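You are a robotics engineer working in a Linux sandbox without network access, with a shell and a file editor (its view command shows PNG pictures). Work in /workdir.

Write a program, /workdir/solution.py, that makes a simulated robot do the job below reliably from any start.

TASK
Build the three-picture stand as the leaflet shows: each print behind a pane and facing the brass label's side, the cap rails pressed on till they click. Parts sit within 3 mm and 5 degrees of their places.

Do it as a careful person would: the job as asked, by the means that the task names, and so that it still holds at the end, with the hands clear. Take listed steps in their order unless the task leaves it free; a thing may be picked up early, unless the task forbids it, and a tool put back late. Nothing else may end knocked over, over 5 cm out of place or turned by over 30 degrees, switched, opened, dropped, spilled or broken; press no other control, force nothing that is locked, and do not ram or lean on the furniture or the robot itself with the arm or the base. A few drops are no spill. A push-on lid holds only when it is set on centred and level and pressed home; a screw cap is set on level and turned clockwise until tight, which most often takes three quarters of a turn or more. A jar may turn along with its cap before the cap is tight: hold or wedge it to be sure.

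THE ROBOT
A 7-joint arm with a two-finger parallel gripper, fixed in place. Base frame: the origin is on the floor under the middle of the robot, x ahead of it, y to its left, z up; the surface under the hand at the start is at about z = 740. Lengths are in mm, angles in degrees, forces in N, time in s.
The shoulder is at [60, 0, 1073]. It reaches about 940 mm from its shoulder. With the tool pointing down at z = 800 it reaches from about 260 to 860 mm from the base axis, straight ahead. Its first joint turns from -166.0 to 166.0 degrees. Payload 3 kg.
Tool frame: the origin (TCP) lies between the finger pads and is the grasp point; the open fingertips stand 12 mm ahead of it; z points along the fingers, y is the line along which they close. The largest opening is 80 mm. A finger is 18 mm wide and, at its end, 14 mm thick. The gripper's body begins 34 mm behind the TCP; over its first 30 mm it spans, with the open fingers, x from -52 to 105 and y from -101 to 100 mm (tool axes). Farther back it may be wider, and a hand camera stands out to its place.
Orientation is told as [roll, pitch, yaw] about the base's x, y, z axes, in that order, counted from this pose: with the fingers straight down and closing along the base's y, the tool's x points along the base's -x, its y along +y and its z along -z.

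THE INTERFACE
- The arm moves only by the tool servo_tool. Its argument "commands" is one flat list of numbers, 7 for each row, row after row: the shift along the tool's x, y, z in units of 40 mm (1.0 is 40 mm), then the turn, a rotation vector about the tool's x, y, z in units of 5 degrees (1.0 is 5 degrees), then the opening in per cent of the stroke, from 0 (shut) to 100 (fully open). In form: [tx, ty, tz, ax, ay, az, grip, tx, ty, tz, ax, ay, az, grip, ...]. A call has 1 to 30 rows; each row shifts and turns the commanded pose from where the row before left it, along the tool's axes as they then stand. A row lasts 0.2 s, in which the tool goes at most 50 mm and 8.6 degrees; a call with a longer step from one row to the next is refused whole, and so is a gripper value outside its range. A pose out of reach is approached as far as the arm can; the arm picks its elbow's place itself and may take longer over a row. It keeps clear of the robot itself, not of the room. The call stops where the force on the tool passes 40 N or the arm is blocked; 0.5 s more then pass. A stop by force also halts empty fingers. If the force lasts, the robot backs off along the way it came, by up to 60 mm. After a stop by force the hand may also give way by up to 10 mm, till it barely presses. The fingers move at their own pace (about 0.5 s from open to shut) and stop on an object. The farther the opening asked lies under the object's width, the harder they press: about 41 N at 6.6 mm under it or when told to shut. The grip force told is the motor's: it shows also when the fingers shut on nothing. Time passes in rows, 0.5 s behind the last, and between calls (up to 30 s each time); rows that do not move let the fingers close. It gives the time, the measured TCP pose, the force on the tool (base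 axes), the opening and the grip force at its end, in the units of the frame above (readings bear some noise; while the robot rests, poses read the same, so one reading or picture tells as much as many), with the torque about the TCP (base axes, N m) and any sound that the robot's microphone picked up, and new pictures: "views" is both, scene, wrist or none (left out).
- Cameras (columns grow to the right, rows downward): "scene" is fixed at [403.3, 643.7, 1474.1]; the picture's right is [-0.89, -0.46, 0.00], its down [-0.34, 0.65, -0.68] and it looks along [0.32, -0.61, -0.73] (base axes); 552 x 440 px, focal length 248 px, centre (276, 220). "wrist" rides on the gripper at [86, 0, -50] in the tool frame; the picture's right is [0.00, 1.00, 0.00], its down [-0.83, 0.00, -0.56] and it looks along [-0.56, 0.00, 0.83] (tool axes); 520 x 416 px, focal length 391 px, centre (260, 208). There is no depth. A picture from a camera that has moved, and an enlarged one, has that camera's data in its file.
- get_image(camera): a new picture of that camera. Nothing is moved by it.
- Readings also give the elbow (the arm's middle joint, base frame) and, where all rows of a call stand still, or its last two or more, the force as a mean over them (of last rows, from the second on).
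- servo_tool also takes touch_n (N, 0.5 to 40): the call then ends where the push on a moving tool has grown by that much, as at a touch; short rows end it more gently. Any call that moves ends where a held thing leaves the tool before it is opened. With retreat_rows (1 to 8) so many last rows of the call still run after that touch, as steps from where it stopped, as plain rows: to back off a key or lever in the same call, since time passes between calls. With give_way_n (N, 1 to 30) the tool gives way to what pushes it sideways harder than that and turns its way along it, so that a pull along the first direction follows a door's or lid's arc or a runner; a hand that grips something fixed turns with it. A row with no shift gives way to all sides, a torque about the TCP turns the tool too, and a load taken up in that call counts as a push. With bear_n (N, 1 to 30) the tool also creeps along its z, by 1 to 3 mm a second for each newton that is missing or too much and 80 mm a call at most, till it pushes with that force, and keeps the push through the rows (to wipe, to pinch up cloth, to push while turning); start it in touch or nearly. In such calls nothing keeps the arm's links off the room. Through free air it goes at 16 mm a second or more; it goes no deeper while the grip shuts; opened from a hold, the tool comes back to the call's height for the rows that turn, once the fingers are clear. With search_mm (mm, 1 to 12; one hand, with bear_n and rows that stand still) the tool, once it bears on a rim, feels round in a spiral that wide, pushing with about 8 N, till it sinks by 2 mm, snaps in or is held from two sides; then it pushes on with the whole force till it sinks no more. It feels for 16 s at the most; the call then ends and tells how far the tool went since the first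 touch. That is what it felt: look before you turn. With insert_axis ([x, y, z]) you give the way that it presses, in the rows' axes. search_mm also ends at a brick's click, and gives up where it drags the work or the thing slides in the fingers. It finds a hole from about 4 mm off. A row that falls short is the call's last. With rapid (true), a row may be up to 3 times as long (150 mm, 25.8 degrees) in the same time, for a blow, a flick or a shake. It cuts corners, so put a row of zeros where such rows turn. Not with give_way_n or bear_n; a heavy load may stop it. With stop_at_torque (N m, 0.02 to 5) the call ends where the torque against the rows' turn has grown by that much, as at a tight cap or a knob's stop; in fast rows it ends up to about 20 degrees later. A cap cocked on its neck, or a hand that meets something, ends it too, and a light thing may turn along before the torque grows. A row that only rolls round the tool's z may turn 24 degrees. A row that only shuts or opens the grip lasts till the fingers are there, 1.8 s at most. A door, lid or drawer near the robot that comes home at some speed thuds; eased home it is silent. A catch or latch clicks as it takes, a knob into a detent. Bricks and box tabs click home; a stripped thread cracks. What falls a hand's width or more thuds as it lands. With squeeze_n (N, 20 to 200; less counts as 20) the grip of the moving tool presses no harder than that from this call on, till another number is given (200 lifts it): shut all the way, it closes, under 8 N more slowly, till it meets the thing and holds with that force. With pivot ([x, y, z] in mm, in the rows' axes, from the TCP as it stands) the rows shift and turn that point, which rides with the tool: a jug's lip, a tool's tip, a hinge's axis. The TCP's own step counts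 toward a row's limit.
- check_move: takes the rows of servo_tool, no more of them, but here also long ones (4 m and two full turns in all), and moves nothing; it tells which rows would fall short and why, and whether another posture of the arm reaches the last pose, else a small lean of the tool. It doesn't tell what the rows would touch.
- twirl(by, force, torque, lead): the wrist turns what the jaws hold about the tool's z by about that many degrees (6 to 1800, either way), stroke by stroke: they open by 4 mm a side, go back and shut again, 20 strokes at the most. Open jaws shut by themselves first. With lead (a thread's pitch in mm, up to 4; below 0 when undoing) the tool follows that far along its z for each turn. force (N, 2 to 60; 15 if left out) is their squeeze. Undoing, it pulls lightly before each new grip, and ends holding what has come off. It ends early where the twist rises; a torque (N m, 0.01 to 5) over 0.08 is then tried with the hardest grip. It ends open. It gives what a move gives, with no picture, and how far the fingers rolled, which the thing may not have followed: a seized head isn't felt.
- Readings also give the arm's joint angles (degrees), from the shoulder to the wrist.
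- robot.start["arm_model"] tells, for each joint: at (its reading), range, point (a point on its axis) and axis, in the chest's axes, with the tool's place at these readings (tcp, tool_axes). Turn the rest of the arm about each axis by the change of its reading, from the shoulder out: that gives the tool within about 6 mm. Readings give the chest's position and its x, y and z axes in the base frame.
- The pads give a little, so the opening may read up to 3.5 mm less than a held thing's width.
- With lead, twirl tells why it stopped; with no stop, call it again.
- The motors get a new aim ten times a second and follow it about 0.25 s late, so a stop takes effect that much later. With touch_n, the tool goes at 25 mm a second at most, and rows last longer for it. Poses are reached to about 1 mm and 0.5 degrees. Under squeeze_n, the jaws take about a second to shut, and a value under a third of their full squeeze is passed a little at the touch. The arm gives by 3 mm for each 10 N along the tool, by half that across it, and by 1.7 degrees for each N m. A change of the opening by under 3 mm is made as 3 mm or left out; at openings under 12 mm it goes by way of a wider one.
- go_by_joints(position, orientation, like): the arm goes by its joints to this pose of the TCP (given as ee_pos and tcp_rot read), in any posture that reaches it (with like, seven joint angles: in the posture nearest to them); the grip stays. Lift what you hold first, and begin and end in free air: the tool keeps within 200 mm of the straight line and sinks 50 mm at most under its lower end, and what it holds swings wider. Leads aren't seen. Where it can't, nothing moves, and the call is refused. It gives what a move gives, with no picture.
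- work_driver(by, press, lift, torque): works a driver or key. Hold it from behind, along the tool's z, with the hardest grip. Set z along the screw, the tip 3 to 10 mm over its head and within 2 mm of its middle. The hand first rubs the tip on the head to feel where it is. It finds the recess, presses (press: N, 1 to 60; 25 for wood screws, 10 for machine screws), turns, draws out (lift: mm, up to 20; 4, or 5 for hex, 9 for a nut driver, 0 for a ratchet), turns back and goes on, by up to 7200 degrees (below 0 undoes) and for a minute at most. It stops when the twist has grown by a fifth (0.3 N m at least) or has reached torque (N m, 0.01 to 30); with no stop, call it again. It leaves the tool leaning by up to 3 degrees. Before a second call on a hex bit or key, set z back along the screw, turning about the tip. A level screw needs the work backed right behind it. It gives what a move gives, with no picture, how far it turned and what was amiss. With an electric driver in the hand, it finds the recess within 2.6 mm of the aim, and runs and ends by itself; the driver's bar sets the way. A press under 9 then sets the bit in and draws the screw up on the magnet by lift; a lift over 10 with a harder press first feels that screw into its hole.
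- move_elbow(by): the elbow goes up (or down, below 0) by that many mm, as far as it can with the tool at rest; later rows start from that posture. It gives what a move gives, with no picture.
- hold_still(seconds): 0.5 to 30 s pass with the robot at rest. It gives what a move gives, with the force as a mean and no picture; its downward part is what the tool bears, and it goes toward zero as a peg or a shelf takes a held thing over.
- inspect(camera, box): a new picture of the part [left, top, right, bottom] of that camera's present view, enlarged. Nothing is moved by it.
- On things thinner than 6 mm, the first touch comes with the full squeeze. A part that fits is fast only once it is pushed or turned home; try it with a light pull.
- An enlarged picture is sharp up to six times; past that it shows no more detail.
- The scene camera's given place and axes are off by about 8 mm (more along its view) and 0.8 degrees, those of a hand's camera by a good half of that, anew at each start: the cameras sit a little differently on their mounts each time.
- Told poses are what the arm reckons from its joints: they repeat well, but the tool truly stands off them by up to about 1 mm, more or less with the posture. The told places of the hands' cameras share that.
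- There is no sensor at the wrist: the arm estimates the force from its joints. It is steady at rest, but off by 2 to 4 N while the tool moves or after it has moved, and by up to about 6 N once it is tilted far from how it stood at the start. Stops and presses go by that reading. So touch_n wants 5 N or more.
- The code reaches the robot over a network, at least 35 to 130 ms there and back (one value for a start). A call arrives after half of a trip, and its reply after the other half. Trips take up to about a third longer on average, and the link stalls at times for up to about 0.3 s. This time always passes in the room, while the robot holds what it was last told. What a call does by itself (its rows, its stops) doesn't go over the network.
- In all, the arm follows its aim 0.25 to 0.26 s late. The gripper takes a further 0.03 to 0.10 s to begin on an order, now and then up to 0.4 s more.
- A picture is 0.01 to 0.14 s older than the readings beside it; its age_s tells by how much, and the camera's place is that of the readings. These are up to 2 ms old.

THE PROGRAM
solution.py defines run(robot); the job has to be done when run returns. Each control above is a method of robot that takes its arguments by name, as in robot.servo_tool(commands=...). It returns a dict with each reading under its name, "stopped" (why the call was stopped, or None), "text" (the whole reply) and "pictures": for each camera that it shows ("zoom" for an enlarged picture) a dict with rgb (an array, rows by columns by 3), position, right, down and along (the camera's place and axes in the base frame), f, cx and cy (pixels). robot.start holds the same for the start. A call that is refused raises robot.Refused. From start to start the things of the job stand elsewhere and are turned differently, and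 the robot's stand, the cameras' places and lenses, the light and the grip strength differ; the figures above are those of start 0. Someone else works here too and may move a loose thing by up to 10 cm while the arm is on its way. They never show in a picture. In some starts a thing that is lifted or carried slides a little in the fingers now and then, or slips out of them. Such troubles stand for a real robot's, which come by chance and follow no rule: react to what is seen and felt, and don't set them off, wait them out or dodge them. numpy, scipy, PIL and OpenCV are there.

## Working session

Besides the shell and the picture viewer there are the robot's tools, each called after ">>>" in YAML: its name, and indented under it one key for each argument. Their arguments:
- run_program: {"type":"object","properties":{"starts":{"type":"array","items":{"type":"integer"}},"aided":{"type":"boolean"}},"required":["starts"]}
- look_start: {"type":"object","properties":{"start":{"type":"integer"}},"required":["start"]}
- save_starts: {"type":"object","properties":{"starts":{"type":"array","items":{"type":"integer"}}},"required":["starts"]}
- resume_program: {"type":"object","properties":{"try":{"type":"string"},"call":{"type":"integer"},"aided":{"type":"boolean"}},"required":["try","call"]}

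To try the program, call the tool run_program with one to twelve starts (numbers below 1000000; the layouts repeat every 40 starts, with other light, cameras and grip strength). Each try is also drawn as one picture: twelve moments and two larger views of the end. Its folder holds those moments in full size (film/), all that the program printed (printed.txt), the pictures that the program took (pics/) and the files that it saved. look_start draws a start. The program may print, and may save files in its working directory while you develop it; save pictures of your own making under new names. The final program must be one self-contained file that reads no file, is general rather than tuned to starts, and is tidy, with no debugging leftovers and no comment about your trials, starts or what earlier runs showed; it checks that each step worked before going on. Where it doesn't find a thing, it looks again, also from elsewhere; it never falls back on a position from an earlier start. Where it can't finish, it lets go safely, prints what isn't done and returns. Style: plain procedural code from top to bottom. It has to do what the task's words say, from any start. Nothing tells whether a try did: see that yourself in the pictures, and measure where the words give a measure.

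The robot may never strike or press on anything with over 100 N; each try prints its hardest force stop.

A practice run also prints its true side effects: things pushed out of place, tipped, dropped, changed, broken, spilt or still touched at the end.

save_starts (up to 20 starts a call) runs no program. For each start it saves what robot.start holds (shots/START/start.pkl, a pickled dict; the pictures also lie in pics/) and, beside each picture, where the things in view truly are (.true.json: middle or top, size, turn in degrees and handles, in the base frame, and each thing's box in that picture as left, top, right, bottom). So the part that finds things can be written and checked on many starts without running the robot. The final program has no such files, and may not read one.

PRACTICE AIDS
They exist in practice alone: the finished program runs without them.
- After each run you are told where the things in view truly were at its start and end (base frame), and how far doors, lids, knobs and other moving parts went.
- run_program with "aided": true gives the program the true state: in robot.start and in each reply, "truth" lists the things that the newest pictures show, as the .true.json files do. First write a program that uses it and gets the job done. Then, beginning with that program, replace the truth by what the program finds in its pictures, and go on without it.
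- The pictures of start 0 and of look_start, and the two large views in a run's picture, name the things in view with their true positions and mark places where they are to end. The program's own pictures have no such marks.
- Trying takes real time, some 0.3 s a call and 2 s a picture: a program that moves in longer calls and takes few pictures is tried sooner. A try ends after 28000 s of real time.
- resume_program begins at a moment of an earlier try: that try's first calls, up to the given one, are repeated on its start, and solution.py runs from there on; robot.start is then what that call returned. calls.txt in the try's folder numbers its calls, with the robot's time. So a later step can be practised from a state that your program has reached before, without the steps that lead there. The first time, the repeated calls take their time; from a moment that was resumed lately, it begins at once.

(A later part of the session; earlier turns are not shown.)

>>> run_program:
  starts: [200,201,202,206,210,216,218]
  aided: true

```text
start 200: the program ran to its end; ended at 822 s after 521 calls; force stops 0; side effects: none; picture: runs/116_start200/film.png
truly, at the start (base frame, mm): grooved gilt frame middle [737.0, -180.0, 808.0], turned -90.0 degrees; red flower print middle [628.0, 350.0, 799.0], turned -90.0 degrees; acrylic pane middle [738.0, 460.0, 799.0], turned -90.0 degrees; grooved gilt frame middle [627.0, -180.0, 808.0], turned -90.0 degrees; blue flower print middle [518.0, 350.0, 799.0], turned -90.0 degrees; acrylic pane middle [628.0, 460.0, 799.0], turned -90.0 degrees; grooved gilt frame middle [517.0, -180.0, 808.0], turned -90.0 degrees; yellow flower print middle [738.0, 350.0, 799.0], turned -90.0 degrees; acrylic pane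 middle [518.0, 460.0, 799.0], turned -90.0 degrees; brass pillar middle [707.0, -290.0, 810.0], turned -90.0 degrees; brass pillar middle [607.0, -290.0, 810.0], turned -90.0 degrees; cap rail middle [528.0, 216.0, 756.0], turned 107.0 degrees; cap rail middle [539.0, 64.0, 756.0], turned 57.0 degrees; cap rail middle [532.0, -58.0, 756.0], turned -38.0 degrees
truly, at the end (base frame, mm): grooved gilt frame middle [682.0, 187.0, 824.0], turned -90.0 degrees; red flower print middle [684.0, 187.0, 832.0], turned -90.0 degrees; acrylic pane middle [680.0, -17.0, 832.0], turned -90.0 degrees; grooved gilt frame middle [682.0, 85.0, 824.0], turned -90.0 degrees; blue flower print middle [684.0, 84.0, 832.0], turned -90.0 degrees; acrylic pane middle [680.0, 187.0, 832.0], turned 90.0 degrees; grooved gilt frame middle [682.0, -17.0, 824.0], turned -90.0 degrees; yellow flower print middle [684.0, -16.0, 832.0], turned -90.0 degrees; acrylic pane middle [679.0, 85.0, 832.0], turned -90.0 degrees; cap rail middle [528.0, 216.0, 756.0], turned 107.0 degrees; cap rail middle [539.0, 64.0, 756.0], turned 57.0 degrees; cap rail middle [532.0, -58.0, 756.0], turned -38.0 degrees; mantel job board middle [627.0, 85.0, 754.0], turned -90.0 degrees; walnut plinth middle [682.0, 85.0, 764.0], turned -90.0 degrees
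OK drop7 at[-237   20   14][0.  1.  0.3] g(92,0,1,p) take1/72.8 laid at[-319 -165   21][-1. -0. -0.] g(80,30,1,G) take1/73.4 up1 | oor 0 nudges 0
OK drop9 at[-211 -122   13][ 0.  -1.   0.2] g(68,10,1,p) take1/73.1 laid at[-320 -165   21][-1.  0.  0.] g(80,30,1,G) take1/73.1 up1 | oor 0 nudges 2
OK drop6 at[-276  -85   15][0.  1.  0.3] g(56,0,1,p) take1/72.8 laid at[-319 -165   21][-1. -0.  0.] g(80,30,1,G) take1/73.4 up1 | oor 0 nudges 0
Stopped: enough. Not done: cap rails, pillars.
J [ -58  -15  -28   49  -71   15 -147] [ 75  73  65 157   8  78 119]

start 201: the program ran to its end; ended at 813 s after 533 calls; force stops 0; side effects: none; picture: runs/116_start201/film.png
truly, at the start (base frame, mm): grooved gilt frame middle [719.0, 394.0, 808.0], turned -45.0 degrees; red flower print middle [268.0, 692.0, 799.0], turned -45.0 degrees; acrylic pane middle [268.0, 847.0, 799.0], turned -45.0 degrees; grooved gilt frame middle [641.0, 316.0, 808.0], turned -45.0 degrees; blue flower print middle [190.0, 614.0, 799.0], turned -45.0 degrees; acrylic pane middle [190.0, 770.0, 799.0], turned -45.0 degrees; grooved gilt frame middle [564.0, 238.0, 808.0], turned -45.0 degrees; yellow flower print middle [345.0, 770.0, 799.0], turned -45.0 degrees; acrylic pane middle [112.0, 692.0, 799.0], turned -45.0 degrees; brass pillar middle [776.0, 295.0, 810.0], turned -45.0 degrees; brass pillar middle [705.0, 224.0, 810.0], turned -45.0 degrees; cap rail middle [302.0, 528.0, 756.0], turned -41.0 degrees; cap rail middle [402.0, 408.0, 756.0], turned -141.0 degrees; cap rail middle [479.0, 351.0, 756.0], turned -43.0 degrees; mantel job board middle [454.0, 503.0, 754.0], turned -45.0 degrees; walnut plinth middle [493.0, 542.0, 764.0], turned -45.0 degrees
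truly, at the end (base frame, mm): grooved gilt frame middle [421.0, 615.0, 824.0], turned -45.0 degrees; red flower print middle [423.0, 616.0, 832.0], turned -45.0 degrees; acrylic pane middle [367.0, 645.0, 828.0], turned -48.0 degrees; grooved gilt frame middle [493.0, 542.0, 824.0], turned -45.0 degrees; blue flower print middle [495.0, 544.0, 832.0], turned -45.0 degrees; acrylic pane middle [419.0, 613.0, 832.0], turned -45.0 degrees; grooved gilt frame middle [565.0, 471.0, 824.0], turned -45.0 degrees; yellow flower print middle [567.0, 472.0, 832.0], turned -45.0 degrees; acrylic pane middle [491.0, 541.0, 832.0], turned -45.0 degrees; brass pillar middle [776.0, 295.0, 810.0], turned -45.0 degrees; cap rail middle [302.0, 528.0, 756.0], turned -41.0 degrees; cap rail middle [402.0, 408.0, 756.0], turned -141.0 degrees; cap rail middle [479.0, 351.0, 756.0], turned -43.0 degrees; mantel job board middle [454.0, 503.0, 754.0], turned -45.0 degrees; walnut plinth middle [493.0, 542.0, 764.0], turned -45.0 degrees
OK drop9 at[-156  -63   22][0.  0.9 0.4] g(58,0,1,p) take1/72.5 laid at[-320 -165   21][-1. -0.  0.] g(80,30,1,G) take1/73.3 up1 | oor 0 nudges 0
OK drop9 at[-175  -60   23][0.4 0.9 0.3] g(60,0,1,p) take1/72.5 laid at[-320 -165   21][-1. -0. -0.] g(80,30,1,G) take1/72.9 up1 | oor 0 nudges 2
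FAIL drop9 | oor 3 nudges 0
Stopped: the fallen pane was not found. Not done: prints and panes, cap rails, pillars.
J [  14   -7  -50   28  -34    3 -134] [138  87  67 146  81  82  97]

start 202: the program ran to its end; ended at 449 s after 286 calls; force stops 0; side effects: none; picture: runs/116_start202/film.png
truly, at the start (base frame, mm): grooved gilt frame middle [613.0, 288.0, 808.0], turned -45.0 degrees; red flower print middle [161.0, 586.0, 799.0], turned -45.0 degrees; acrylic pane middle [161.0, 741.0, 799.0], turned -45.0 degrees; grooved gilt frame middle [535.0, 210.0, 808.0], turned -45.0 degrees; blue flower print middle [84.0, 508.0, 799.0], turned -45.0 degrees; acrylic pane middle [84.0, 664.0, 799.0], turned -45.0 degrees; grooved gilt frame middle [457.0, 132.0, 808.0], turned -45.0 degrees; yellow flower print middle [239.0, 664.0, 799.0], turned -45.0 degrees; acrylic pane middle [6.0, 586.0, 799.0], turned -45.0 degrees; brass pillar middle [670.0, 189.0, 810.0], turned -45.0 degrees; brass pillar middle [599.0, 118.0, 810.0], turned -45.0 degrees; cap rail middle [176.0, 428.0, 756.0], turned -161.0 degrees; cap rail middle [284.0, 334.0, 756.0], turned -48.0 degrees; cap rail middle [386.0, 225.0, 756.0], turned 102.0 degrees; walnut plinth middle [387.0, 436.0, 764.0], turned -45.0 degrees; mantel job board middle [348.0, 397.0, 754.0], turned -45.0 degrees
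truly, at the end (base frame, mm): grooved gilt frame middle [315.0, 509.0, 824.0], turned -45.0 degrees; red flower print middle [317.0, 510.0, 832.0], turned -45.0 degrees; acrylic pane middle [458.0, 363.0, 832.0], turned -45.0 degrees; grooved gilt frame middle [387.0, 437.0, 824.0], turned -45.0 degrees; blue flower print middle [389.0, 438.0, 832.0], turned -45.0 degrees; acrylic pane middle [250.0, 554.0, 829.0], turned -47.0 degrees; grooved gilt frame middle [459.0, 364.0, 824.0], turned -45.0 degrees; yellow flower print middle [461.0, 366.0, 832.0], turned -45.0 degrees; acrylic pane middle [385.0, 435.0, 832.0], turned -45.0 degrees; cap rail middle [176.0, 428.0, 756.0], turned -161.0 degrees; cap rail middle [284.0, 334.0, 756.0], turned -48.0 degrees; cap rail middle [386.0, 225.0, 756.0], turned 102.0 degrees; mantel job board middle [348.0, 397.0, 754.0], turned -45.0 degrees; walnut plinth middle [387.0, 436.0, 764.0], turned -45.0 degrees; leaflet middle [576.0, 582.0, 873.0], turned -42.0 degrees
FAIL drop7 | oor 0 nudges 0
Stopped: the fallen pane was not found. Not done: prints and panes, cap rails, pillars.
J [ -26  -35   -8   72  -54   20 -110] [ 95  57  86 168  22  65 114]

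start 206: the program ran to its end; ended at 475 s after 277 calls; force stops 0; side effects: none; picture: runs/116_start206/film.png
truly, at the start (base frame, mm): grooved gilt frame middle [380.0, 637.0, 808.0], turned 0.0 degrees; red flower print middle [-150.0, 528.0, 799.0], turned 0.0 degrees; acrylic pane middle [-260.0, 638.0, 799.0], turned 0.0 degrees; grooved gilt frame middle [380.0, 527.0, 808.0], turned 0.0 degrees; blue flower print middle [-150.0, 418.0, 799.0], turned 0.0 degrees; acrylic pane middle [-260.0, 528.0, 799.0], turned 0.0 degrees; grooved gilt frame middle [380.0, 417.0, 808.0], turned 0.0 degrees; yellow flower print middle [-150.0, 638.0, 799.0], turned 0.0 degrees; acrylic pane middle [-260.0, 418.0, 799.0], turned 0.0 degrees; brass pillar middle [490.0, 607.0, 810.0], turned 0.0 degrees; brass pillar middle [490.0, 507.0, 810.0], turned 0.0 degrees; cap rail middle [-10.0, 437.0, 756.0], turned 4.0 degrees; cap rail middle [104.0, 450.0, 756.0], turned -178.0 degrees; cap rail middle [240.0, 437.0, 756.0], turned 2.0 degrees
truly, at the end (base frame, mm): grooved gilt frame middle [12.0, 582.0, 824.0], turned 0.0 degrees; red flower print middle [12.0, 585.0, 832.0], turned 0.0 degrees; acrylic pane middle [217.0, 580.0, 832.0], turned 0.0 degrees; grooved gilt frame middle [114.0, 582.0, 824.0], turned 0.0 degrees; blue flower print middle [115.0, 584.0, 832.0], turned 0.0 degrees; acrylic pane middle [1.0, 433.0, 765.0], turned -5.0 degrees; grooved gilt frame middle [217.0, 582.0, 824.0], turned 0.0 degrees; yellow flower print middle [217.0, 584.0, 832.0], turned 0.0 degrees; acrylic pane middle [114.0, 579.0, 832.0], turned 0.0 degrees; brass pillar middle [489.0, 607.0, 810.0], turned 0.0 degrees; brass pillar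 middle [489.0, 507.0, 810.0], turned 0.0 degrees; cap rail middle [-11.0, 437.0, 756.0], turned 4.0 degrees; cap rail middle [104.0, 450.0, 756.0], turned -178.0 degrees; cap rail middle [239.0, 437.0, 756.0], turned 2.0 degrees; mantel job board middle [114.0, 527.0, 754.0], turned 0.0 degrees; walnut plinth middle [114.0, 582.0, 764.0], turned 0.0 degrees
FAIL drop6 at[-275   15   13][0.  1.  0.2] g(80,30,1,G) take1/73.3 | t452 sheet seat False oor 1 nudges 0
Stopped: the fallen sheet does not go into the holder. Not done: prints and panes, cap rails, pillars.
J [ -15  -15   -1   78 -128   27 -122] [116  83 116 156  14  96 107]
t453 sheet ['out of reach, approached as far as the arm can: row 1 (row 1']

start 210: the program ran to its end; ended at 339 s after 224 calls; force stops 0; side effects: none; picture: runs/116_start210/film.png
truly, at the start (base frame, mm): grooved gilt frame middle [613.0, 358.0, 808.0], turned -45.0 degrees; red flower print middle [161.0, 656.0, 799.0], turned -45.0 degrees; acrylic pane middle [161.0, 812.0, 799.0], turned -45.0 degrees; grooved gilt frame middle [535.0, 281.0, 808.0], turned -45.0 degrees; blue flower print middle [84.0, 579.0, 799.0], turned -45.0 degrees; acrylic pane middle [84.0, 734.0, 799.0], turned -45.0 degrees; grooved gilt frame middle [458.0, 203.0, 808.0], turned -45.0 degrees; yellow flower print middle [239.0, 734.0, 799.0], turned -45.0 degrees; acrylic pane middle [6.0, 656.0, 799.0], turned -45.0 degrees; brass pillar middle [670.0, 260.0, 810.0], turned -45.0 degrees; brass pillar middle [599.0, 189.0, 810.0], turned -45.0 degrees; cap rail middle [196.0, 493.0, 756.0], turned -41.0 degrees; cap rail middle [284.0, 404.0, 756.0], turned -48.0 degrees; cap rail middle [361.0, 322.0, 756.0],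 turned 15.0 degrees; mantel job board middle [348.0, 468.0, 754.0], turned -45.0 degrees; walnut plinth middle [387.0, 507.0, 764.0], turned -45.0 degrees
truly, at the end (base frame, mm): grooved gilt frame middle [315.0, 580.0, 824.0], turned -45.0 degrees; red flower print middle [313.0, 578.0, 832.0], turned -45.0 degrees; acrylic pane middle [161.0, 812.0, 799.0], turned -45.0 degrees; grooved gilt frame middle [387.0, 507.0, 824.0], turned -45.0 degrees; blue flower print middle [274.0, 563.0, 789.0], turned -45.0 degrees; acrylic pane middle [84.0, 734.0, 799.0], turned -45.0 degrees; grooved gilt frame middle [459.0, 435.0, 824.0], turned -45.0 degrees; yellow flower print middle [461.0, 437.0, 832.0], turned -45.0 degrees; acrylic pane middle [457.0, 434.0, 832.0], turned -45.0 degrees; brass pillar middle [670.0, 260.0, 810.0], turned -45.0 degrees; brass pillar middle [599.0, 189.0, 810.0], turned -45.0 degrees; cap rail middle [196.0, 493.0, 756.0], turned -41.0 degrees; cap rail middle [284.0, 404.0, 756.0], turned -48.0 degrees; cap rail middle [361.0, 322.0, 756.0], turned 15.0 degrees; mantel job board middle [348.0, 468.0, 754.0], turned -45.0 degrees; walnut plinth middle [387.0, 507.0, 764.0], turned -45.0 degrees
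FAIL at[-132  -50   30][ 1.  0. -0.] NOGRIP | oor 0 nudges 0
Stopped: the fingers find no room beside the fallen sheet. Not done: prints and panes, cap rails, pillars.
J [  -7  -25  -19   68  -42   22 -112] [ 77  64  58 166  11  68 104]

start 216: the program ran to its end; ended at 428 s after 257 calls; force stops 0; side effects: none; picture: runs/116_start216/film.png
truly, at the start (base frame, mm): grooved gilt frame middle [637.0, -180.0, 808.0], turned -90.0 degrees; red flower print middle [528.0, 350.0, 799.0], turned -90.0 degrees; acrylic pane middle [638.0, 460.0, 799.0], turned -90.0 degrees; grooved gilt frame middle [527.0, -180.0, 808.0], turned -90.0 degrees; blue flower print middle [418.0, 350.0, 799.0], turned -90.0 degrees; acrylic pane middle [528.0, 460.0, 799.0], turned -90.0 degrees; grooved gilt frame middle [417.0, -180.0, 808.0], turned -90.0 degrees; yellow flower print middle [638.0, 350.0, 799.0], turned -90.0 degrees; acrylic pane middle [418.0, 460.0, 799.0], turned -90.0 degrees; brass pillar middle [607.0, -290.0, 810.0], turned -90.0 degrees; brass pillar middle [507.0, -290.0, 810.0], turned -90.0 degrees; cap rail middle [434.0, 218.0, 756.0], turned 87.0 degrees; cap rail middle [437.0, 85.0, 756.0], turned -93.0 degrees; cap rail middle [437.0, -40.0, 756.0], turned -88.0 degrees; mantel job board middle [527.0, 85.0, 754.0], turned -90.0 degrees; walnut plinth middle [582.0, 85.0, 764.0], turned -90.0 degrees
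truly, at the end (base frame, mm): grooved gilt frame middle [582.0, 187.0, 824.0], turned -90.0 degrees; red flower print middle [585.0, 187.0, 832.0], turned -90.0 degrees; acrylic pane middle [580.0, -17.0, 832.0], turned -90.0 degrees; grooved gilt frame middle [582.0, 86.0, 824.0], turned -90.0 degrees; blue flower print middle [584.0, 86.0, 832.0], turned -90.0 degrees; acrylic pane middle [580.0, 187.0, 832.0], turned -90.0 degrees; grooved gilt frame middle [582.0, -17.0, 824.0], turned -90.0 degrees; yellow flower print middle [585.0, -17.0, 832.0], turned -90.0 degrees; acrylic pane middle [545.0, 306.0, 764.0], turned -90.0 degrees; brass pillar middle [607.0, -290.0, 810.0], turned -90.0 degrees; brass pillar middle [507.0, -290.0, 810.0], turned -90.0 degrees; cap rail middle [434.0, 218.0, 756.0], turned 87.0 degrees; cap rail middle [437.0, 85.0, 756.0], turned -93.0 degrees; cap rail middle [437.0, -40.0, 756.0], turned -88.0 degrees; mantel job board middle [527.0, 85.0, 754.0], turned -90.0 degrees; walnut plinth middle [582.0, 85.0, 764.0], turned -90.0 degrees
FAIL drop8 at[-223  -60   16][-0.1  1.   0. ] NOGRIP pushed at[-221  -36   15][-0.  1.  0.] NOGRIP | oor 0 nudges 0
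Stopped: the fingers find no room beside the fallen sheet. Not done: prints and panes, cap rails, pillars.
J [-123  -60  -26   75  -36   18 -180] [ 30  43 161 171  42  68 106]

start 218: the program ran to its end; ended at 767 s after 456 calls; force stops 0; side effects: none; picture: runs/116_start218/film.png
truly, at the start (base frame, mm): grooved gilt frame middle [330.0, 687.0, 808.0], turned 0.0 degrees; red flower print middle [-200.0, 578.0, 799.0], turned 0.0 degrees; acrylic pane middle [-310.0, 688.0, 799.0], turned 0.0 degrees; grooved gilt frame middle [330.0, 577.0, 808.0], turned 0.0 degrees; blue flower print middle [-200.0, 468.0, 799.0], turned 0.0 degrees; acrylic pane middle [-310.0, 578.0, 799.0], turned 0.0 degrees; grooved gilt frame middle [330.0, 467.0, 808.0], turned 0.0 degrees; yellow flower print middle [-200.0, 688.0, 799.0], turned 0.0 degrees; acrylic pane middle [-310.0, 468.0, 799.0], turned 0.0 degrees; brass pillar middle [440.0, 657.0, 810.0], turned 0.0 degrees; brass pillar middle [440.0, 557.0, 810.0], turned 0.0 degrees; cap rail middle [-60.0, 487.0, 756.0], turned 4.0 degrees; cap rail middle [95.0, 492.0, 756.0], turned 108.0 degrees; cap rail middle [190.0, 487.0, 756.0], turned 2.0 degrees; walnut plinth middle [65.0, 632.0, 764.0], turned 0.0 degrees; mantel job board middle [65.0, 577.0, 754.0], turned 0.0 degrees
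truly, at the end (base frame, mm): grooved gilt frame middle [-37.0, 632.0, 824.0], turned 0.0 degrees; red flower print middle [-36.0, 635.0, 832.0], turned 0.0 degrees; acrylic pane middle [167.0, 630.0, 832.0], turned 0.0 degrees; grooved gilt frame middle [65.0, 632.0, 824.0], turned 0.0 degrees; blue flower print middle [66.0, 635.0, 832.0], turned 0.0 degrees; acrylic pane middle [-37.0, 630.0, 832.0], turned 0.0 degrees; grooved gilt frame middle [168.0, 632.0, 824.0], turned 0.0 degrees; yellow flower print middle [167.0, 635.0, 832.0], turned 0.0 degrees; acrylic pane middle [65.0, 630.0, 832.0], turned 0.0 degrees; brass pillar middle [440.0, 657.0, 810.0], turned 0.0 degrees; brass pillar middle [440.0, 557.0, 810.0], turned 0.0 degrees; cap rail middle [-60.0, 487.0, 756.0], turned 4.0 degrees; cap rail middle [95.0, 492.0, 756.0], turned 108.0 degrees; cap rail middle [190.0, 487.0, 756.0], turned 2.0 degrees; mantel job board middle [65.0, 577.0, 754.0], turned 0.0 degrees; walnut plinth middle [65.0, 632.0, 764.0], turned 0.0 degrees
OK drop7 at[-232   19   14][-0.   1.   0.3] g(86,10,1,p) take1/72.9 laid at[-319 -165   21][-1.  0. -0.] g(80,30,1,G) take1/73.2 up1 | oor 0 nudges 0
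OK drop7 at[-248  -79   16][0.  1.  0.3] g(50,0,1,p) take1/72.9 laid at[-321 -165   21][-1. -0.  0.] g(80,30,1,G) take1/73.2 up1 | oor 0 nudges 0
OK drop5 at[-328   11   13][0.  1.  0.2] g(72,20,1,G) take1/73.2 up1 | oor 0 nudges 2
Stopped: enough. Not done: cap rails, pillars.
J [  -2   -6    1   54 -118   22 -116] [122  74 102 146  12  87 119]
```

```bash
cd /workdir && sed -n '/>> slide_in_sheet/,$p' runs/116_start210/log.txt | cut -c1-220 | head -70
```

```text
[122 #84] >> slide_in_sheet print -265 -165 None
[127 #88]    match_edges [-265. -165.    0.    0.    0.    0.] -> ([-264.5 -163.3    0.     0.     0.    -0.2], 0.69) d013 truth blue flower print [-264.3 -164.    49.     0.1    2. ]
[127 #88]    flower pic [-264.5 -165.     0.     0.     0.     0. ] -> (blue, True) 
[136 #93]    take print [-264.5 -165.    70.    -0.     0.     0. ] -> True tool [-264.2 -165.2   95.2   -0.     0.     0.1] F [-1.1 -2.1 -0.5] w 1.4
[136 #94]       !! ['heard: thud', 'stopped in row 10: the held thing left the tool; the commanded pose is now the measured on']
[139 #94]    seat print [  0.    2.2 103.   -0.    0.    0. ] 93.00 2 -> False 
[144 #98]    match_edges [-265. -165.    0.    0.    0.    0.] -> ([-270.9 -165.2    0.     0.     0.     0.3], 0.10) d014 truth acrylic pane [-373.9 -165.    49.     0.1    2. ]
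[147 #101]    match_edges [-265. -165.    0.    0.    0.    0.] -> ([-294.9 -168.9    0.     0.     0.     3.6], 0.15) d015 truth acrylic pane [-373.9 -165.    49.     0.1    2. ]
[150 #104]    match_edges [-265. -165.    0.    0.    0.    0.] -> ([-277.2 -159.     0.     0.     0.     0.6], 0.12) d016 truth acrylic pane [-373.9 -165.    49.     0.1    2. ]
[150 #104] >> slide_in_sheet print -265 -55 None
[154 #108]    match_edges [-265.  -55.    0.    0.    0.    0.] -> ([-264.6  -53.6    0.     0.     0.     0. ], 0.66) d017 truth red flower print [-264.6  -55.2   49.     0.1    2. ]
[154 #108]    flower pic [-264.6  -55.     0.     0.     0.     0. ] -> (red, True) 
[163 #112]    take print [-264.6  -55.    70.    -0.     0.     0. ] -> True tool [-264.   -55.2   95.3    0.1    0.    -0.2] F [ 1.3  0.  -2.2] w 1.4
[171 #116]    feel_down [-102.     2.2  100.    -0.     0.     0. ] 7 -> 96.25 tool [-102.2    2.7  196.3    0.1    0.1   -0.1] F [-2.  -2.4  0.4] w 1.4
[171 #116]    lower print [-102.     2.2  103.    -0.     0.     0. ] 138.00 -> 93.25 tool [-102.2    2.7  196.3    0.1    0.1   -0.1] F [-2.  -2.4  0.4] w 1.4
[174 #118]    feel_down [-102.     7.2  100.    -0.     0.     0. ] 7 -> 96.25 tool [-102.9    7.9  196.3    0.1    0.    -0.1] F [ 0.1 -0.1  0.5] w 1.4
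[174 #118]    lower print [-102.     7.2  103.    -0.     0.     0. ] 113.25 -> 93.25 tool [-102.9    7.9  196.3    0.1    0.    -0.1] F [ 0.1 -0.1  0.5] w 1.4
[177 #121]    feel_down [-102.     2.2  100.    -0.     0.     0. ] 7 -> 95.55 tool [-102.8    2.4  195.6    0.1    0.    -0.1] F [-2.5  1.4 -1.2] w 1.4
[177 #121]    lower print [-102.     2.2  103.    -0.     0.     0. ] 97.25 -> 92.55 tool [-102.8    2.4  195.6    0.1    0.    -0.1] F [-2.5  1.4 -1.2] w 1.4
[185 #124]    feel_down [-102.     1.5  100.    -0.     0.     0. ] 7 -> 3.45 tool [-102.4    0.4  103.5   -0.5    0.     0.1] F [-0.6 -2.5  2.1] w 1.7
[185 #124]    lower print [-102.     1.5  103.    -0.     0.     0. ] 97.25 -> 0.45 tool [-102.4    0.4  103.5   -0.5    0.     0.1] F [-0.6 -2.5  2.1] w 1.7
[185 #124]    seat print [-102.     2.2  103.    -0.     0.     0. ] 93.00 2 -> True 
[194 #132]    in_groove -102.00 2.20 -> False 
[198 #136]    match_edges [-265.  -55.    0.    0.    0.    0.] -> ([-245.6  -55.     0.     0.     0.    -2.9], 0.14) d020 truth yellow flower print [-264.9   55.2   49.     0.1    2. ]
[201 #139]    match_edges [-265.  -55.    0.    0.    0.    0.] -> ([-255.1  -55.7    0.     0.     0.    -1.2], 0.15) d021 truth yellow flower print [-264.9   55.2   49.     0.1    2. ]
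[204 #142]    match_edges [-265.  -55.    0.    0.    0.    0.] -> ([-278.1  -52.1    0.     0.     0.     3.3], 0.11) d022 truth acrylic pane [-374.2  -54.7   49.     0.1    2. ]
[204 #142] >> slide_in_sheet print -265 55 None
[208 #146]    match_edges [-265.   55.    0.    0.    0.    0.] -> ([-265.3   56.4    0.     0.     0.    -0.3], 0.62) d023 truth yellow flower print [-264.9   55.2   49.     0.1    2. ]
[208 #146]    flower pic [-265.3   55.     0.     0.     0.     0. ] -> (yellow, True) 
[217 #150]    take print [-265.3   55.    70.    -0.     0.     0. ] -> True tool [-264.8   55.1   95.2    0.1   -0.2    0.1] F [-0.2  0.4 -1.5] w 1.4
[231 #155]    feel_down [102.    2.2 100.   -0.    0.    0. ] 7 -> 3.35 tool [101.5   3.1 103.4   0.2  -0.1   0. ] F [0.3 0.  0.7] w 1.4
[231 #155]    lower print [102.    2.2 103.   -0.    0.    0. ] 138.00 -> 0.35 tool [101.5   3.1 103.4   0.2  -0.1   0. ] F [0.3 0.  0.7] w 1.4
[231 #155]    seat print [102.    2.2 103.   -0.    0.    0. ] 93.00 2 -> True 
[238 #160]    in_groove 102.00 2.20 -> True 
[238 #160]    slide_in_sheet print -265 55 None -> 102 
[238 #160] >> slide_in_sheet pane -375 -165 102
[244 #164]    match_edges [-375. -165.    0.    0.    0.    0.] -> ([-374.8 -163.7    0.     0.     0.    -0.1], 0.62) d025 truth acrylic pane [-373.9 -165.    49.     0.1    2. ]
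[257 #174]    take pane [-374.8 -165.    70.    -0.     0.     0. ] -> True tool [-374.7 -165.2   95.5   -0.1    0.    -0.1] F [ 0.1  0.8 -1.3] w 1.4
[270 #180]    feel_down [102.   -2.2 148.   -0.    0.    0. ] 7 -> -0.25 tool [101.6  -1.9 147.8  -0.2  -0.3  -0.1] F [-0.1 -1.4 -0.1] w 1.4
[270 #180]    lower pane [102.   -2.2 151.   -0.    0.    0. ] 90.00 -> -3.25 tool [101.6  -1.9 147.8  -0.2  -0.3  -0.1] F [-0.1 -1.4 -0.1] w 1.4
[270 #180]    seat pane [102.   -2.2 151.   -0.    0.    0. ] 45.00 2 -> True 
[277 #185]    in_groove 102.00 -2.20 -> True 
[277 #185]    slide_in_sheet pane -375 -165 102 -> 102 
[291 #195]    flower pic [-144.8   38.3   35.    72.3  -40.4 -141.5] -> (blue, True) 
[304 #204]    flower pic [-114.1    7.7   60.7   52.8   -7.2 -178.8] -> (blue, False) 
[318 #214]    flower pic [-119.3   -0.6   71.2   46.9   -0.  -179.9] -> (blue, False) 
[332 #223]    flower pic [-182.1  -50.8   30.7   88.8   53.9  -90.3] -> (blue, True) 
[332 #223]   ## at[-132  -50   30][ 1.  0. -0.]
[332 #223]   ## NOGRIP
```

```bash
cd /workdir && ls && cat build.sh && ls src && wc -l src/*
```

```text
__pycache__
build.sh
dev
final.py
good_v2.py
good_v3.py
good_v4.py
good_v5.py
good_v6.py
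lay.py
lay2.py
pics
runs
shots
solution.py
src
src_v1
src_v4
src_v5
src_v6
src_v7a
start0
#!/bin/sh
cd /workdir
cat src/a_base.py src/b_find.py src/c_job.py > final.py
if [ "$1" = final ]; then cp final.py solution.py; else cat final.py dev/hooks.py "$@" > solution.py; fi
python3 -m py_compile solution.py && wc -l final.py
a_base.py
b_find.py
c_job.py
  297 src/a_base.py
  328 src/b_find.py
  436 src/c_job.py
 1061 total
```

```bash
cd /workdir && cat src/a_base.py
```

```text
"""Build the three-picture stand: frames, prints, panes, cap rails, pillars.

Places are given in the board's frame, whose origin is on the felt under the middle of the
plinth: u runs along the plinth, v away from the label's side, z up. Poses are 4 x 4 matrices.
"""
from itertools import product
from types import SimpleNamespace

import cv2
import numpy as np
from scipy import ndimage
from scipy.optimize import least_squares
from scipy.spatial.transform import Rotation

inv = np.linalg.inv
state = SimpleNamespace()

# The job board and its parts, in mm.
FELT_Z = 749
SLOTS = (-102, 0, 102)
PRINT_COLOURS = ('red', 'blue', 'yellow')       # slot by slot, as the leaflet shows them
HOLES = (-170, 170)
ROWS = (-165, -55, 55)                          # v of the holders, nearest first
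PILLAR_ROWS = (-75, 25)
HOLDER_TOP, HOLDER_SIDE, PLINTH_TOP, SOCKET_FLOOR, SOCKET_DEPTH = 20, 9.5, 30, 16, 14
GROOVE_V, GROOVE_FLOOR = 2.2, 33
POST_TOP, TENON_TOP, SHEET_TOP, CAP_TOP, PILLAR_TOP = 126, 134, 133, 141, 139
LABEL_EDGES = np.array([[[-43, -35.3, 31], [43, -35.3, 31]], [[-43, -18.7, 31], [43, -18.7, 31]],
                        [[-45.3, -34, 31], [-45.3, -20, 31]], [[45.3, -34, 31], [45.3, -20, 31]]])
# The parts: the u of their holders, the height at which they are held, the width that the shut fingers
# read, the opening round them, the tool's height for carrying them, the steps (u, v) in which their place
# is felt for, and their shape as boxes (middle, size) from the middle of the underside.
FRAME = SimpleNamespace(name='frame', u=265, held_at=90, width=12.7, opening=38, carry=255, nudge=(1.3, 0.8),
                        shape=[((-39.5, 0, 55), (13, 18, 110)), ((39.5, 0, 55), (13, 18, 110))])
PRINT = SimpleNamespace(name='print', u=-265, held_at=70, width=1.5, opening=26, carry=240, nudge=(1.3, 0.7),
                        shape=[((0, 0, 50), (74, 2, 100))])
PANE = SimpleNamespace(name='pane', u=-375, held_at=70, width=1.5, opening=26, carry=240, nudge=(1.3, 0.7),
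                       shape=[((0, 0, 50), (74, 2, 100)), ((0, 0, 50), (70.4, 2, 100))])
CAP = SimpleNamespace(name='cap rail', held_at=14, width=17.3, opening=32, carry=185, nudge=(1.1, 1.6),
                      shape=[((0, 0, 7.5), (92, 18, 15))])
PILLAR = SimpleNamespace(name='pillar', u=375, held_at=90.5, width=11.3, opening=28, carry=260, nudge=(1.5, 1.3),
                         shape=[((0, 0, 58), (12, 1, 82))])
# A sheet that has fallen is held by its side edges and stood up in the near pane's holder.
# It is found by its sides and its top, which are given from its middle.
FALLEN = SimpleNamespace(u=PANE.u, v=ROWS[0], width=73.5, opening=80, carry=230, nudge=(2.0, 1.0))
SHEET_RIM = np.vstack([np.linspace((x, 0, -43), (x, 0, 49), 10) for x in (-37, 37)] +
                      [np.linspace((-34, 0, 50), (34, 0, 50), 10)])
# What stands fixed on the felt: u, v, half the length and half the width of the plinth and the holders.
FIXTURES = [(0, 0, 186, 44)] + [(u, v, 30, w) for u, w in ((FRAME.u, 18), (PRINT.u, 13), (PANE.u, 13)) for v in ROWS]

# The robot.
FINGERTIP = 12
TRAVEL_Z = 170
LONGEST_STRETCH = 708
TRIES = 4


class Unfinished(Exception):
    """A step can't be done."""


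class Missing(Unfinished):
    """A part can't be had from its holder."""


# ---------------------------------------------------------------- poses

def pose(x=0.0, y=0.0, z=0.0, rx=0.0, ry=0.0, rz=0.0):
    T = np.eye(4)
    T[:3, :3] = Rotation.from_euler('xyz', [rx, ry, rz], degrees=True).as_matrix()
    T[:3, 3] = x, y, z
    return T


def at(T, points):
    return np.asarray(points, float) @ T[:3, :3].T + T[:3, 3]


def yaw_of(T):
    return np.degrees(np.arctan2(T[1, 0], T[0, 0]))


def turn_between(A, B):
    return Rotation.from_matrix(A[:3, :3].T @ B[:3, :3]).as_rotvec(degrees=True)


def hand(u, v, z, turn=0.0, lean=0.0):
    """Tool pointing down. Unturned, it closes along v with its camera toward +u; lean tips it to look ahead."""
    return pose(u, v, z, 0, lean, turn) @ pose(rx=180)


def viewing(u, v, z, distance, turn=0.0, lean=0.0):
    """Tool pose that puts a point in the middle of the wrist picture."""
    return hand(u, v, z, turn, lean) @ pose(0.56 * distance - 86, 0, 50 - 0.83 * distance)


def tool():
    return inv(state.board) @ pose(*state.reply['ee_pos'], *state.reply['tcp_rot']) @ pose(ry=180)


def aimed():
    return inv(state.board) @ state.aim


def stretch(T):
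    """Distance from the shoulder to the wrist that a tool pose needs."""
    shoulder = at(inv(state.board @ T), [60, 0, 1073])
    return np.hypot(shoulder[2] + 207, np.hypot(shoulder[0], shoulder[1]) - 88)


# ---------------------------------------------------------------- moving

def rows_through(goals, step, turn_step):
    """The servo's rows that lead from the present aim through the poses in straight lines."""
    rows = []
    for A, B in zip([aimed(), *goals], goals):
        shift, turn = at(inv(A), B[:3, 3]), turn_between(A, B)
        n = int(max(1, np.ceil(np.linalg.norm(shift) / step), np.ceil(np.linalg.norm(turn) / turn_step)))
        rows += [np.r_[Rotation.from_rotvec(-turn * i / n, degrees=True).apply(shift) / 40, turn / 5] / n
                 for i in range(n)]
    return rows


def commands(rows):
    return [float(x) for row in rows for x in (*row, state.grip)]


def send(rows, **options):
    for i in range(0, len(rows), 30):
        state.reply = state.robot.servo_tool(commands=commands(rows[i:i + 30]), views='none', **options)
        state.clicked |= any(sound in state.reply['text'] for sound in ('snap', 'click'))
        if state.reply['stopped'] or 'out of reach' in state.reply['text']:
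            return False
    return True


def rest():
    send([np.zeros(6)] * 2)


def in_reach(*goals):
    return 'fall short' not in state.robot.check_move(commands=commands(rows_through(goals, 1000, 180)))['text']


def go(*goals, step=40.0, **options):
    """Move through the poses in straight lines; tell whether the last one was reached."""
    *_, before, aim = aimed(), *goals
    arrived = send(rows_through(goals, step, 8), **options)
    touched = 'as much as was asked' in (state.reply['stopped'] or '')
    if touched and abs(turn_between(tool(), aim)).max() < 3:
        line = (aim - before)[:3, 3]
        aim = pose(*line * ((tool() - aim)[:3, 3] @ line) / (line @ line)) @ aim
    elif not arrived:
        aim = tool()
    state.aim = state.board @ aim
    return arrived


def settle(goal):
    """Take out what is left of the servo's error."""
    for _ in range(4):
        miss = (tool() - goal)[:3, 3]
        if abs(turn_between(tool(), goal)).max() > 0.45:
            state.aim = state.board @ tool()
        elif abs(miss[:2]).max() > 0.55 or abs(miss[2]) > 1.2:
            state.aim = state.board @ pose(*0.7 * miss) @ goal
        else:
            break
        if not go(goal):
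            break


def feel_down(goal, force=7):
    """Go down to a pose or to a touch; give the height that is left above it."""
    go(goal, step=4, touch_n=force)
    return tool()[2, 3] - goal[2, 3]


def travel(goal, height=TRAVEL_Z):
    """Rise to a height that clears everything, cross over and come down to the pose."""
    here = aimed()
    if np.hypot(*(goal - here)[:2, 3]) < 10 and abs(turn_between(here, goal)).max() < 10:
        return go(goal)
    way = [pose(z=max(0, height - T[2, 3])) @ T for T in (here, goal)]
    if stretch(way[0]) > LONGEST_STRETCH - 10 and here[2, 3] < height - 40:
        inward = inv(state.board)[:2, 3] - here[:2, 3]
        way[:1] = pose(z=40) @ here, pose(*25 * inward / np.linalg.norm(inward)) @ way[0]
    return go(*way, goal)


def raise_elbow():
    """The elbow drifts sideways over many moves, which takes the joints toward their ends."""
    state.reply = state.robot.move_elbow(by=300)


def grip(opening):
    state.grip = opening / 0.8
    rest()
    return state.reply['gripper_width']


def holding():
    return state.grip == 0 and state.reply['gripper_width'] > 0.6


# ---------------------------------------------------------------- pictures

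def look(around=None):
    """A wrist picture with the camera's pose; enlarged to the points `around` if they are given."""
    rest()
    camera = tool() @ state.mount
    if around is None:
        return dict(state.robot.get_image(camera='wrist')['pictures']['wrist'], pose=camera)
    whole = dict(state.robot.start['pictures']['wrist'], pose=camera)
    full = np.array(whole['rgb'].shape[1::-1])
    seen = pixels(whole, around).reshape(-1, 2)
    low, high = seen.min(0) - 25, seen.max(0) + 25
    size = full * np.clip(((high - low) / full).max(), 1 / 6, 1)
    low = np.clip((low + high - size) / 2, 0, full - size)
    box = [int(round(x)) for x in (*low, *(low + size))]
    return dict(state.robot.inspect(camera='wrist', box=box)['pictures']['zoom'], pose=camera)


def pixels(pic, points):
    p = at(inv(pic['pose']), points)
    return p[..., :2] / np.maximum(p[..., 2:], 1e-3) * pic['f'] + [pic['cx'] - 0.5, pic['cy'] - 0.5]


def rays(pic, spots):
    q = (np.asarray(spots, float) - [pic['cx'] - 0.5, pic['cy'] - 0.5]) / pic['f']
    return np.concatenate([q, np.ones_like(q[..., :1])], -1) @ pic['pose'][:3, :3].T


def logs(pic):
    return np.log(np.asarray(pic['rgb'], np.float32) + 8)


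def sample(image, spots):
    spots = np.asarray(spots, np.float32)
    return cv2.remap(image, spots[..., 0], spots[..., 1], cv2.INTER_LINEAR,
                     borderMode=cv2.BORDER_CONSTANT, borderValue=[np.nan] * 4)


def plan(pic, image, T, xs, ys):
    """The image as it lies on the x-y plane of the pose T."""
    x, y = np.meshgrid(xs, ys)
    return sample(image, pixels(pic, at(T, np.stack([x, y, 0 * x], -1))))


def peak(scores):
    return np.unravel_index(np.argmax(scores), scores.shape)


def edges_seen(pic, T, boxes, outline=False):
    """The edges of the boxes at pose T that the camera sees, or only those on their outline."""
    eye = at(inv(T), pic['pose'][:3, 3])
    edges = []
    for middle, size in boxes:
        half = np.diag(size) / 2
        for i, j, k in ((0, 1, 2), (1, 2, 0), (2, 0, 1)):
            for a, b in ((-1, -1), (-1, 1), (1, -1), (1, 1)):
                faces = int(a * (eye - middle)[i] > half[i, i]) + int(b * (eye - middle)[j] > half[j, j])
                if size[k] > 12 and (faces == 1 or faces == 2 and not outline):
                    edges.append([middle + a * half[i] + b * half[j] + c * half[k] for c in (-0.9, 0.9)])
    return np.array(edges)


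def match_edges(pic, T, edges, reach, above=-1.0):
    """Shift and turn a part by up to reach = (x, y, yaw) till its edges lie on edges of the picture.

    Gives its pose and how well the edges show, from 0 to 1. Points under the height `above` are hidden.
    """
    along = np.linspace(0, 1, 14)[:, None, None]
    points = (edges[:, 0] + along * (edges[:, 1] - edges[:, 0])).reshape(-1, 3)
    run = np.tile(np.diff(pixels(pic, at(T, edges)), axis=1)[:, 0], (len(along), 1))
    shown = at(T, points)[:, 2] > above
    points, run = points[shown], run[shown] / np.linalg.norm(run[shown], axis=1, keepdims=True)
    per_mm = pic['f'] / np.linalg.norm(T[:3, 3] - pic['pose'][:3, 3])
    image, reach = logs(pic), np.array(reach, float)
    for step in (1.5, 0.5, 0.15):
        blur = max(1.0, 0.6 * step * per_mm)
        gx, gy = (ndimage.gaussian_filter(image, (blur, blur, 0), order=o) * 2.5 * blur
                  for o in ((0, 1, 0), (1, 0, 0)))
        xs, ys, yaws = (step * np.arange(-n, n + 1) for n in np.round(reach / step))
        shifts = np.array([(x, y, 0) for x in xs for y in ys])
        best = []
        for yaw in yaws:
            spots = pixels(pic, at(T, at(pose(rz=yaw), points) + shifts[:, None]))
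            x, y = sample(gx, spots), sample(gy, spots)
            across = np.linalg.norm(x * run[:, 1:] - y * run[:, :1], axis=2)
            contrast = np.nan_to_num(across - np.linalg.norm(x * run[:, :1] + y * run[:, 1:], axis=2))
            scores = (contrast / (abs(contrast) + 0.3)).mean(1)
            best.append((scores.max(), yaw, *shifts[scores.argmax()]))
        score, yaw, x, y, _ = max(best)
        T, reach = T @ pose(x, y, rz=yaw), np.minimum(reach, 1.2 * step)
    return T, score
```

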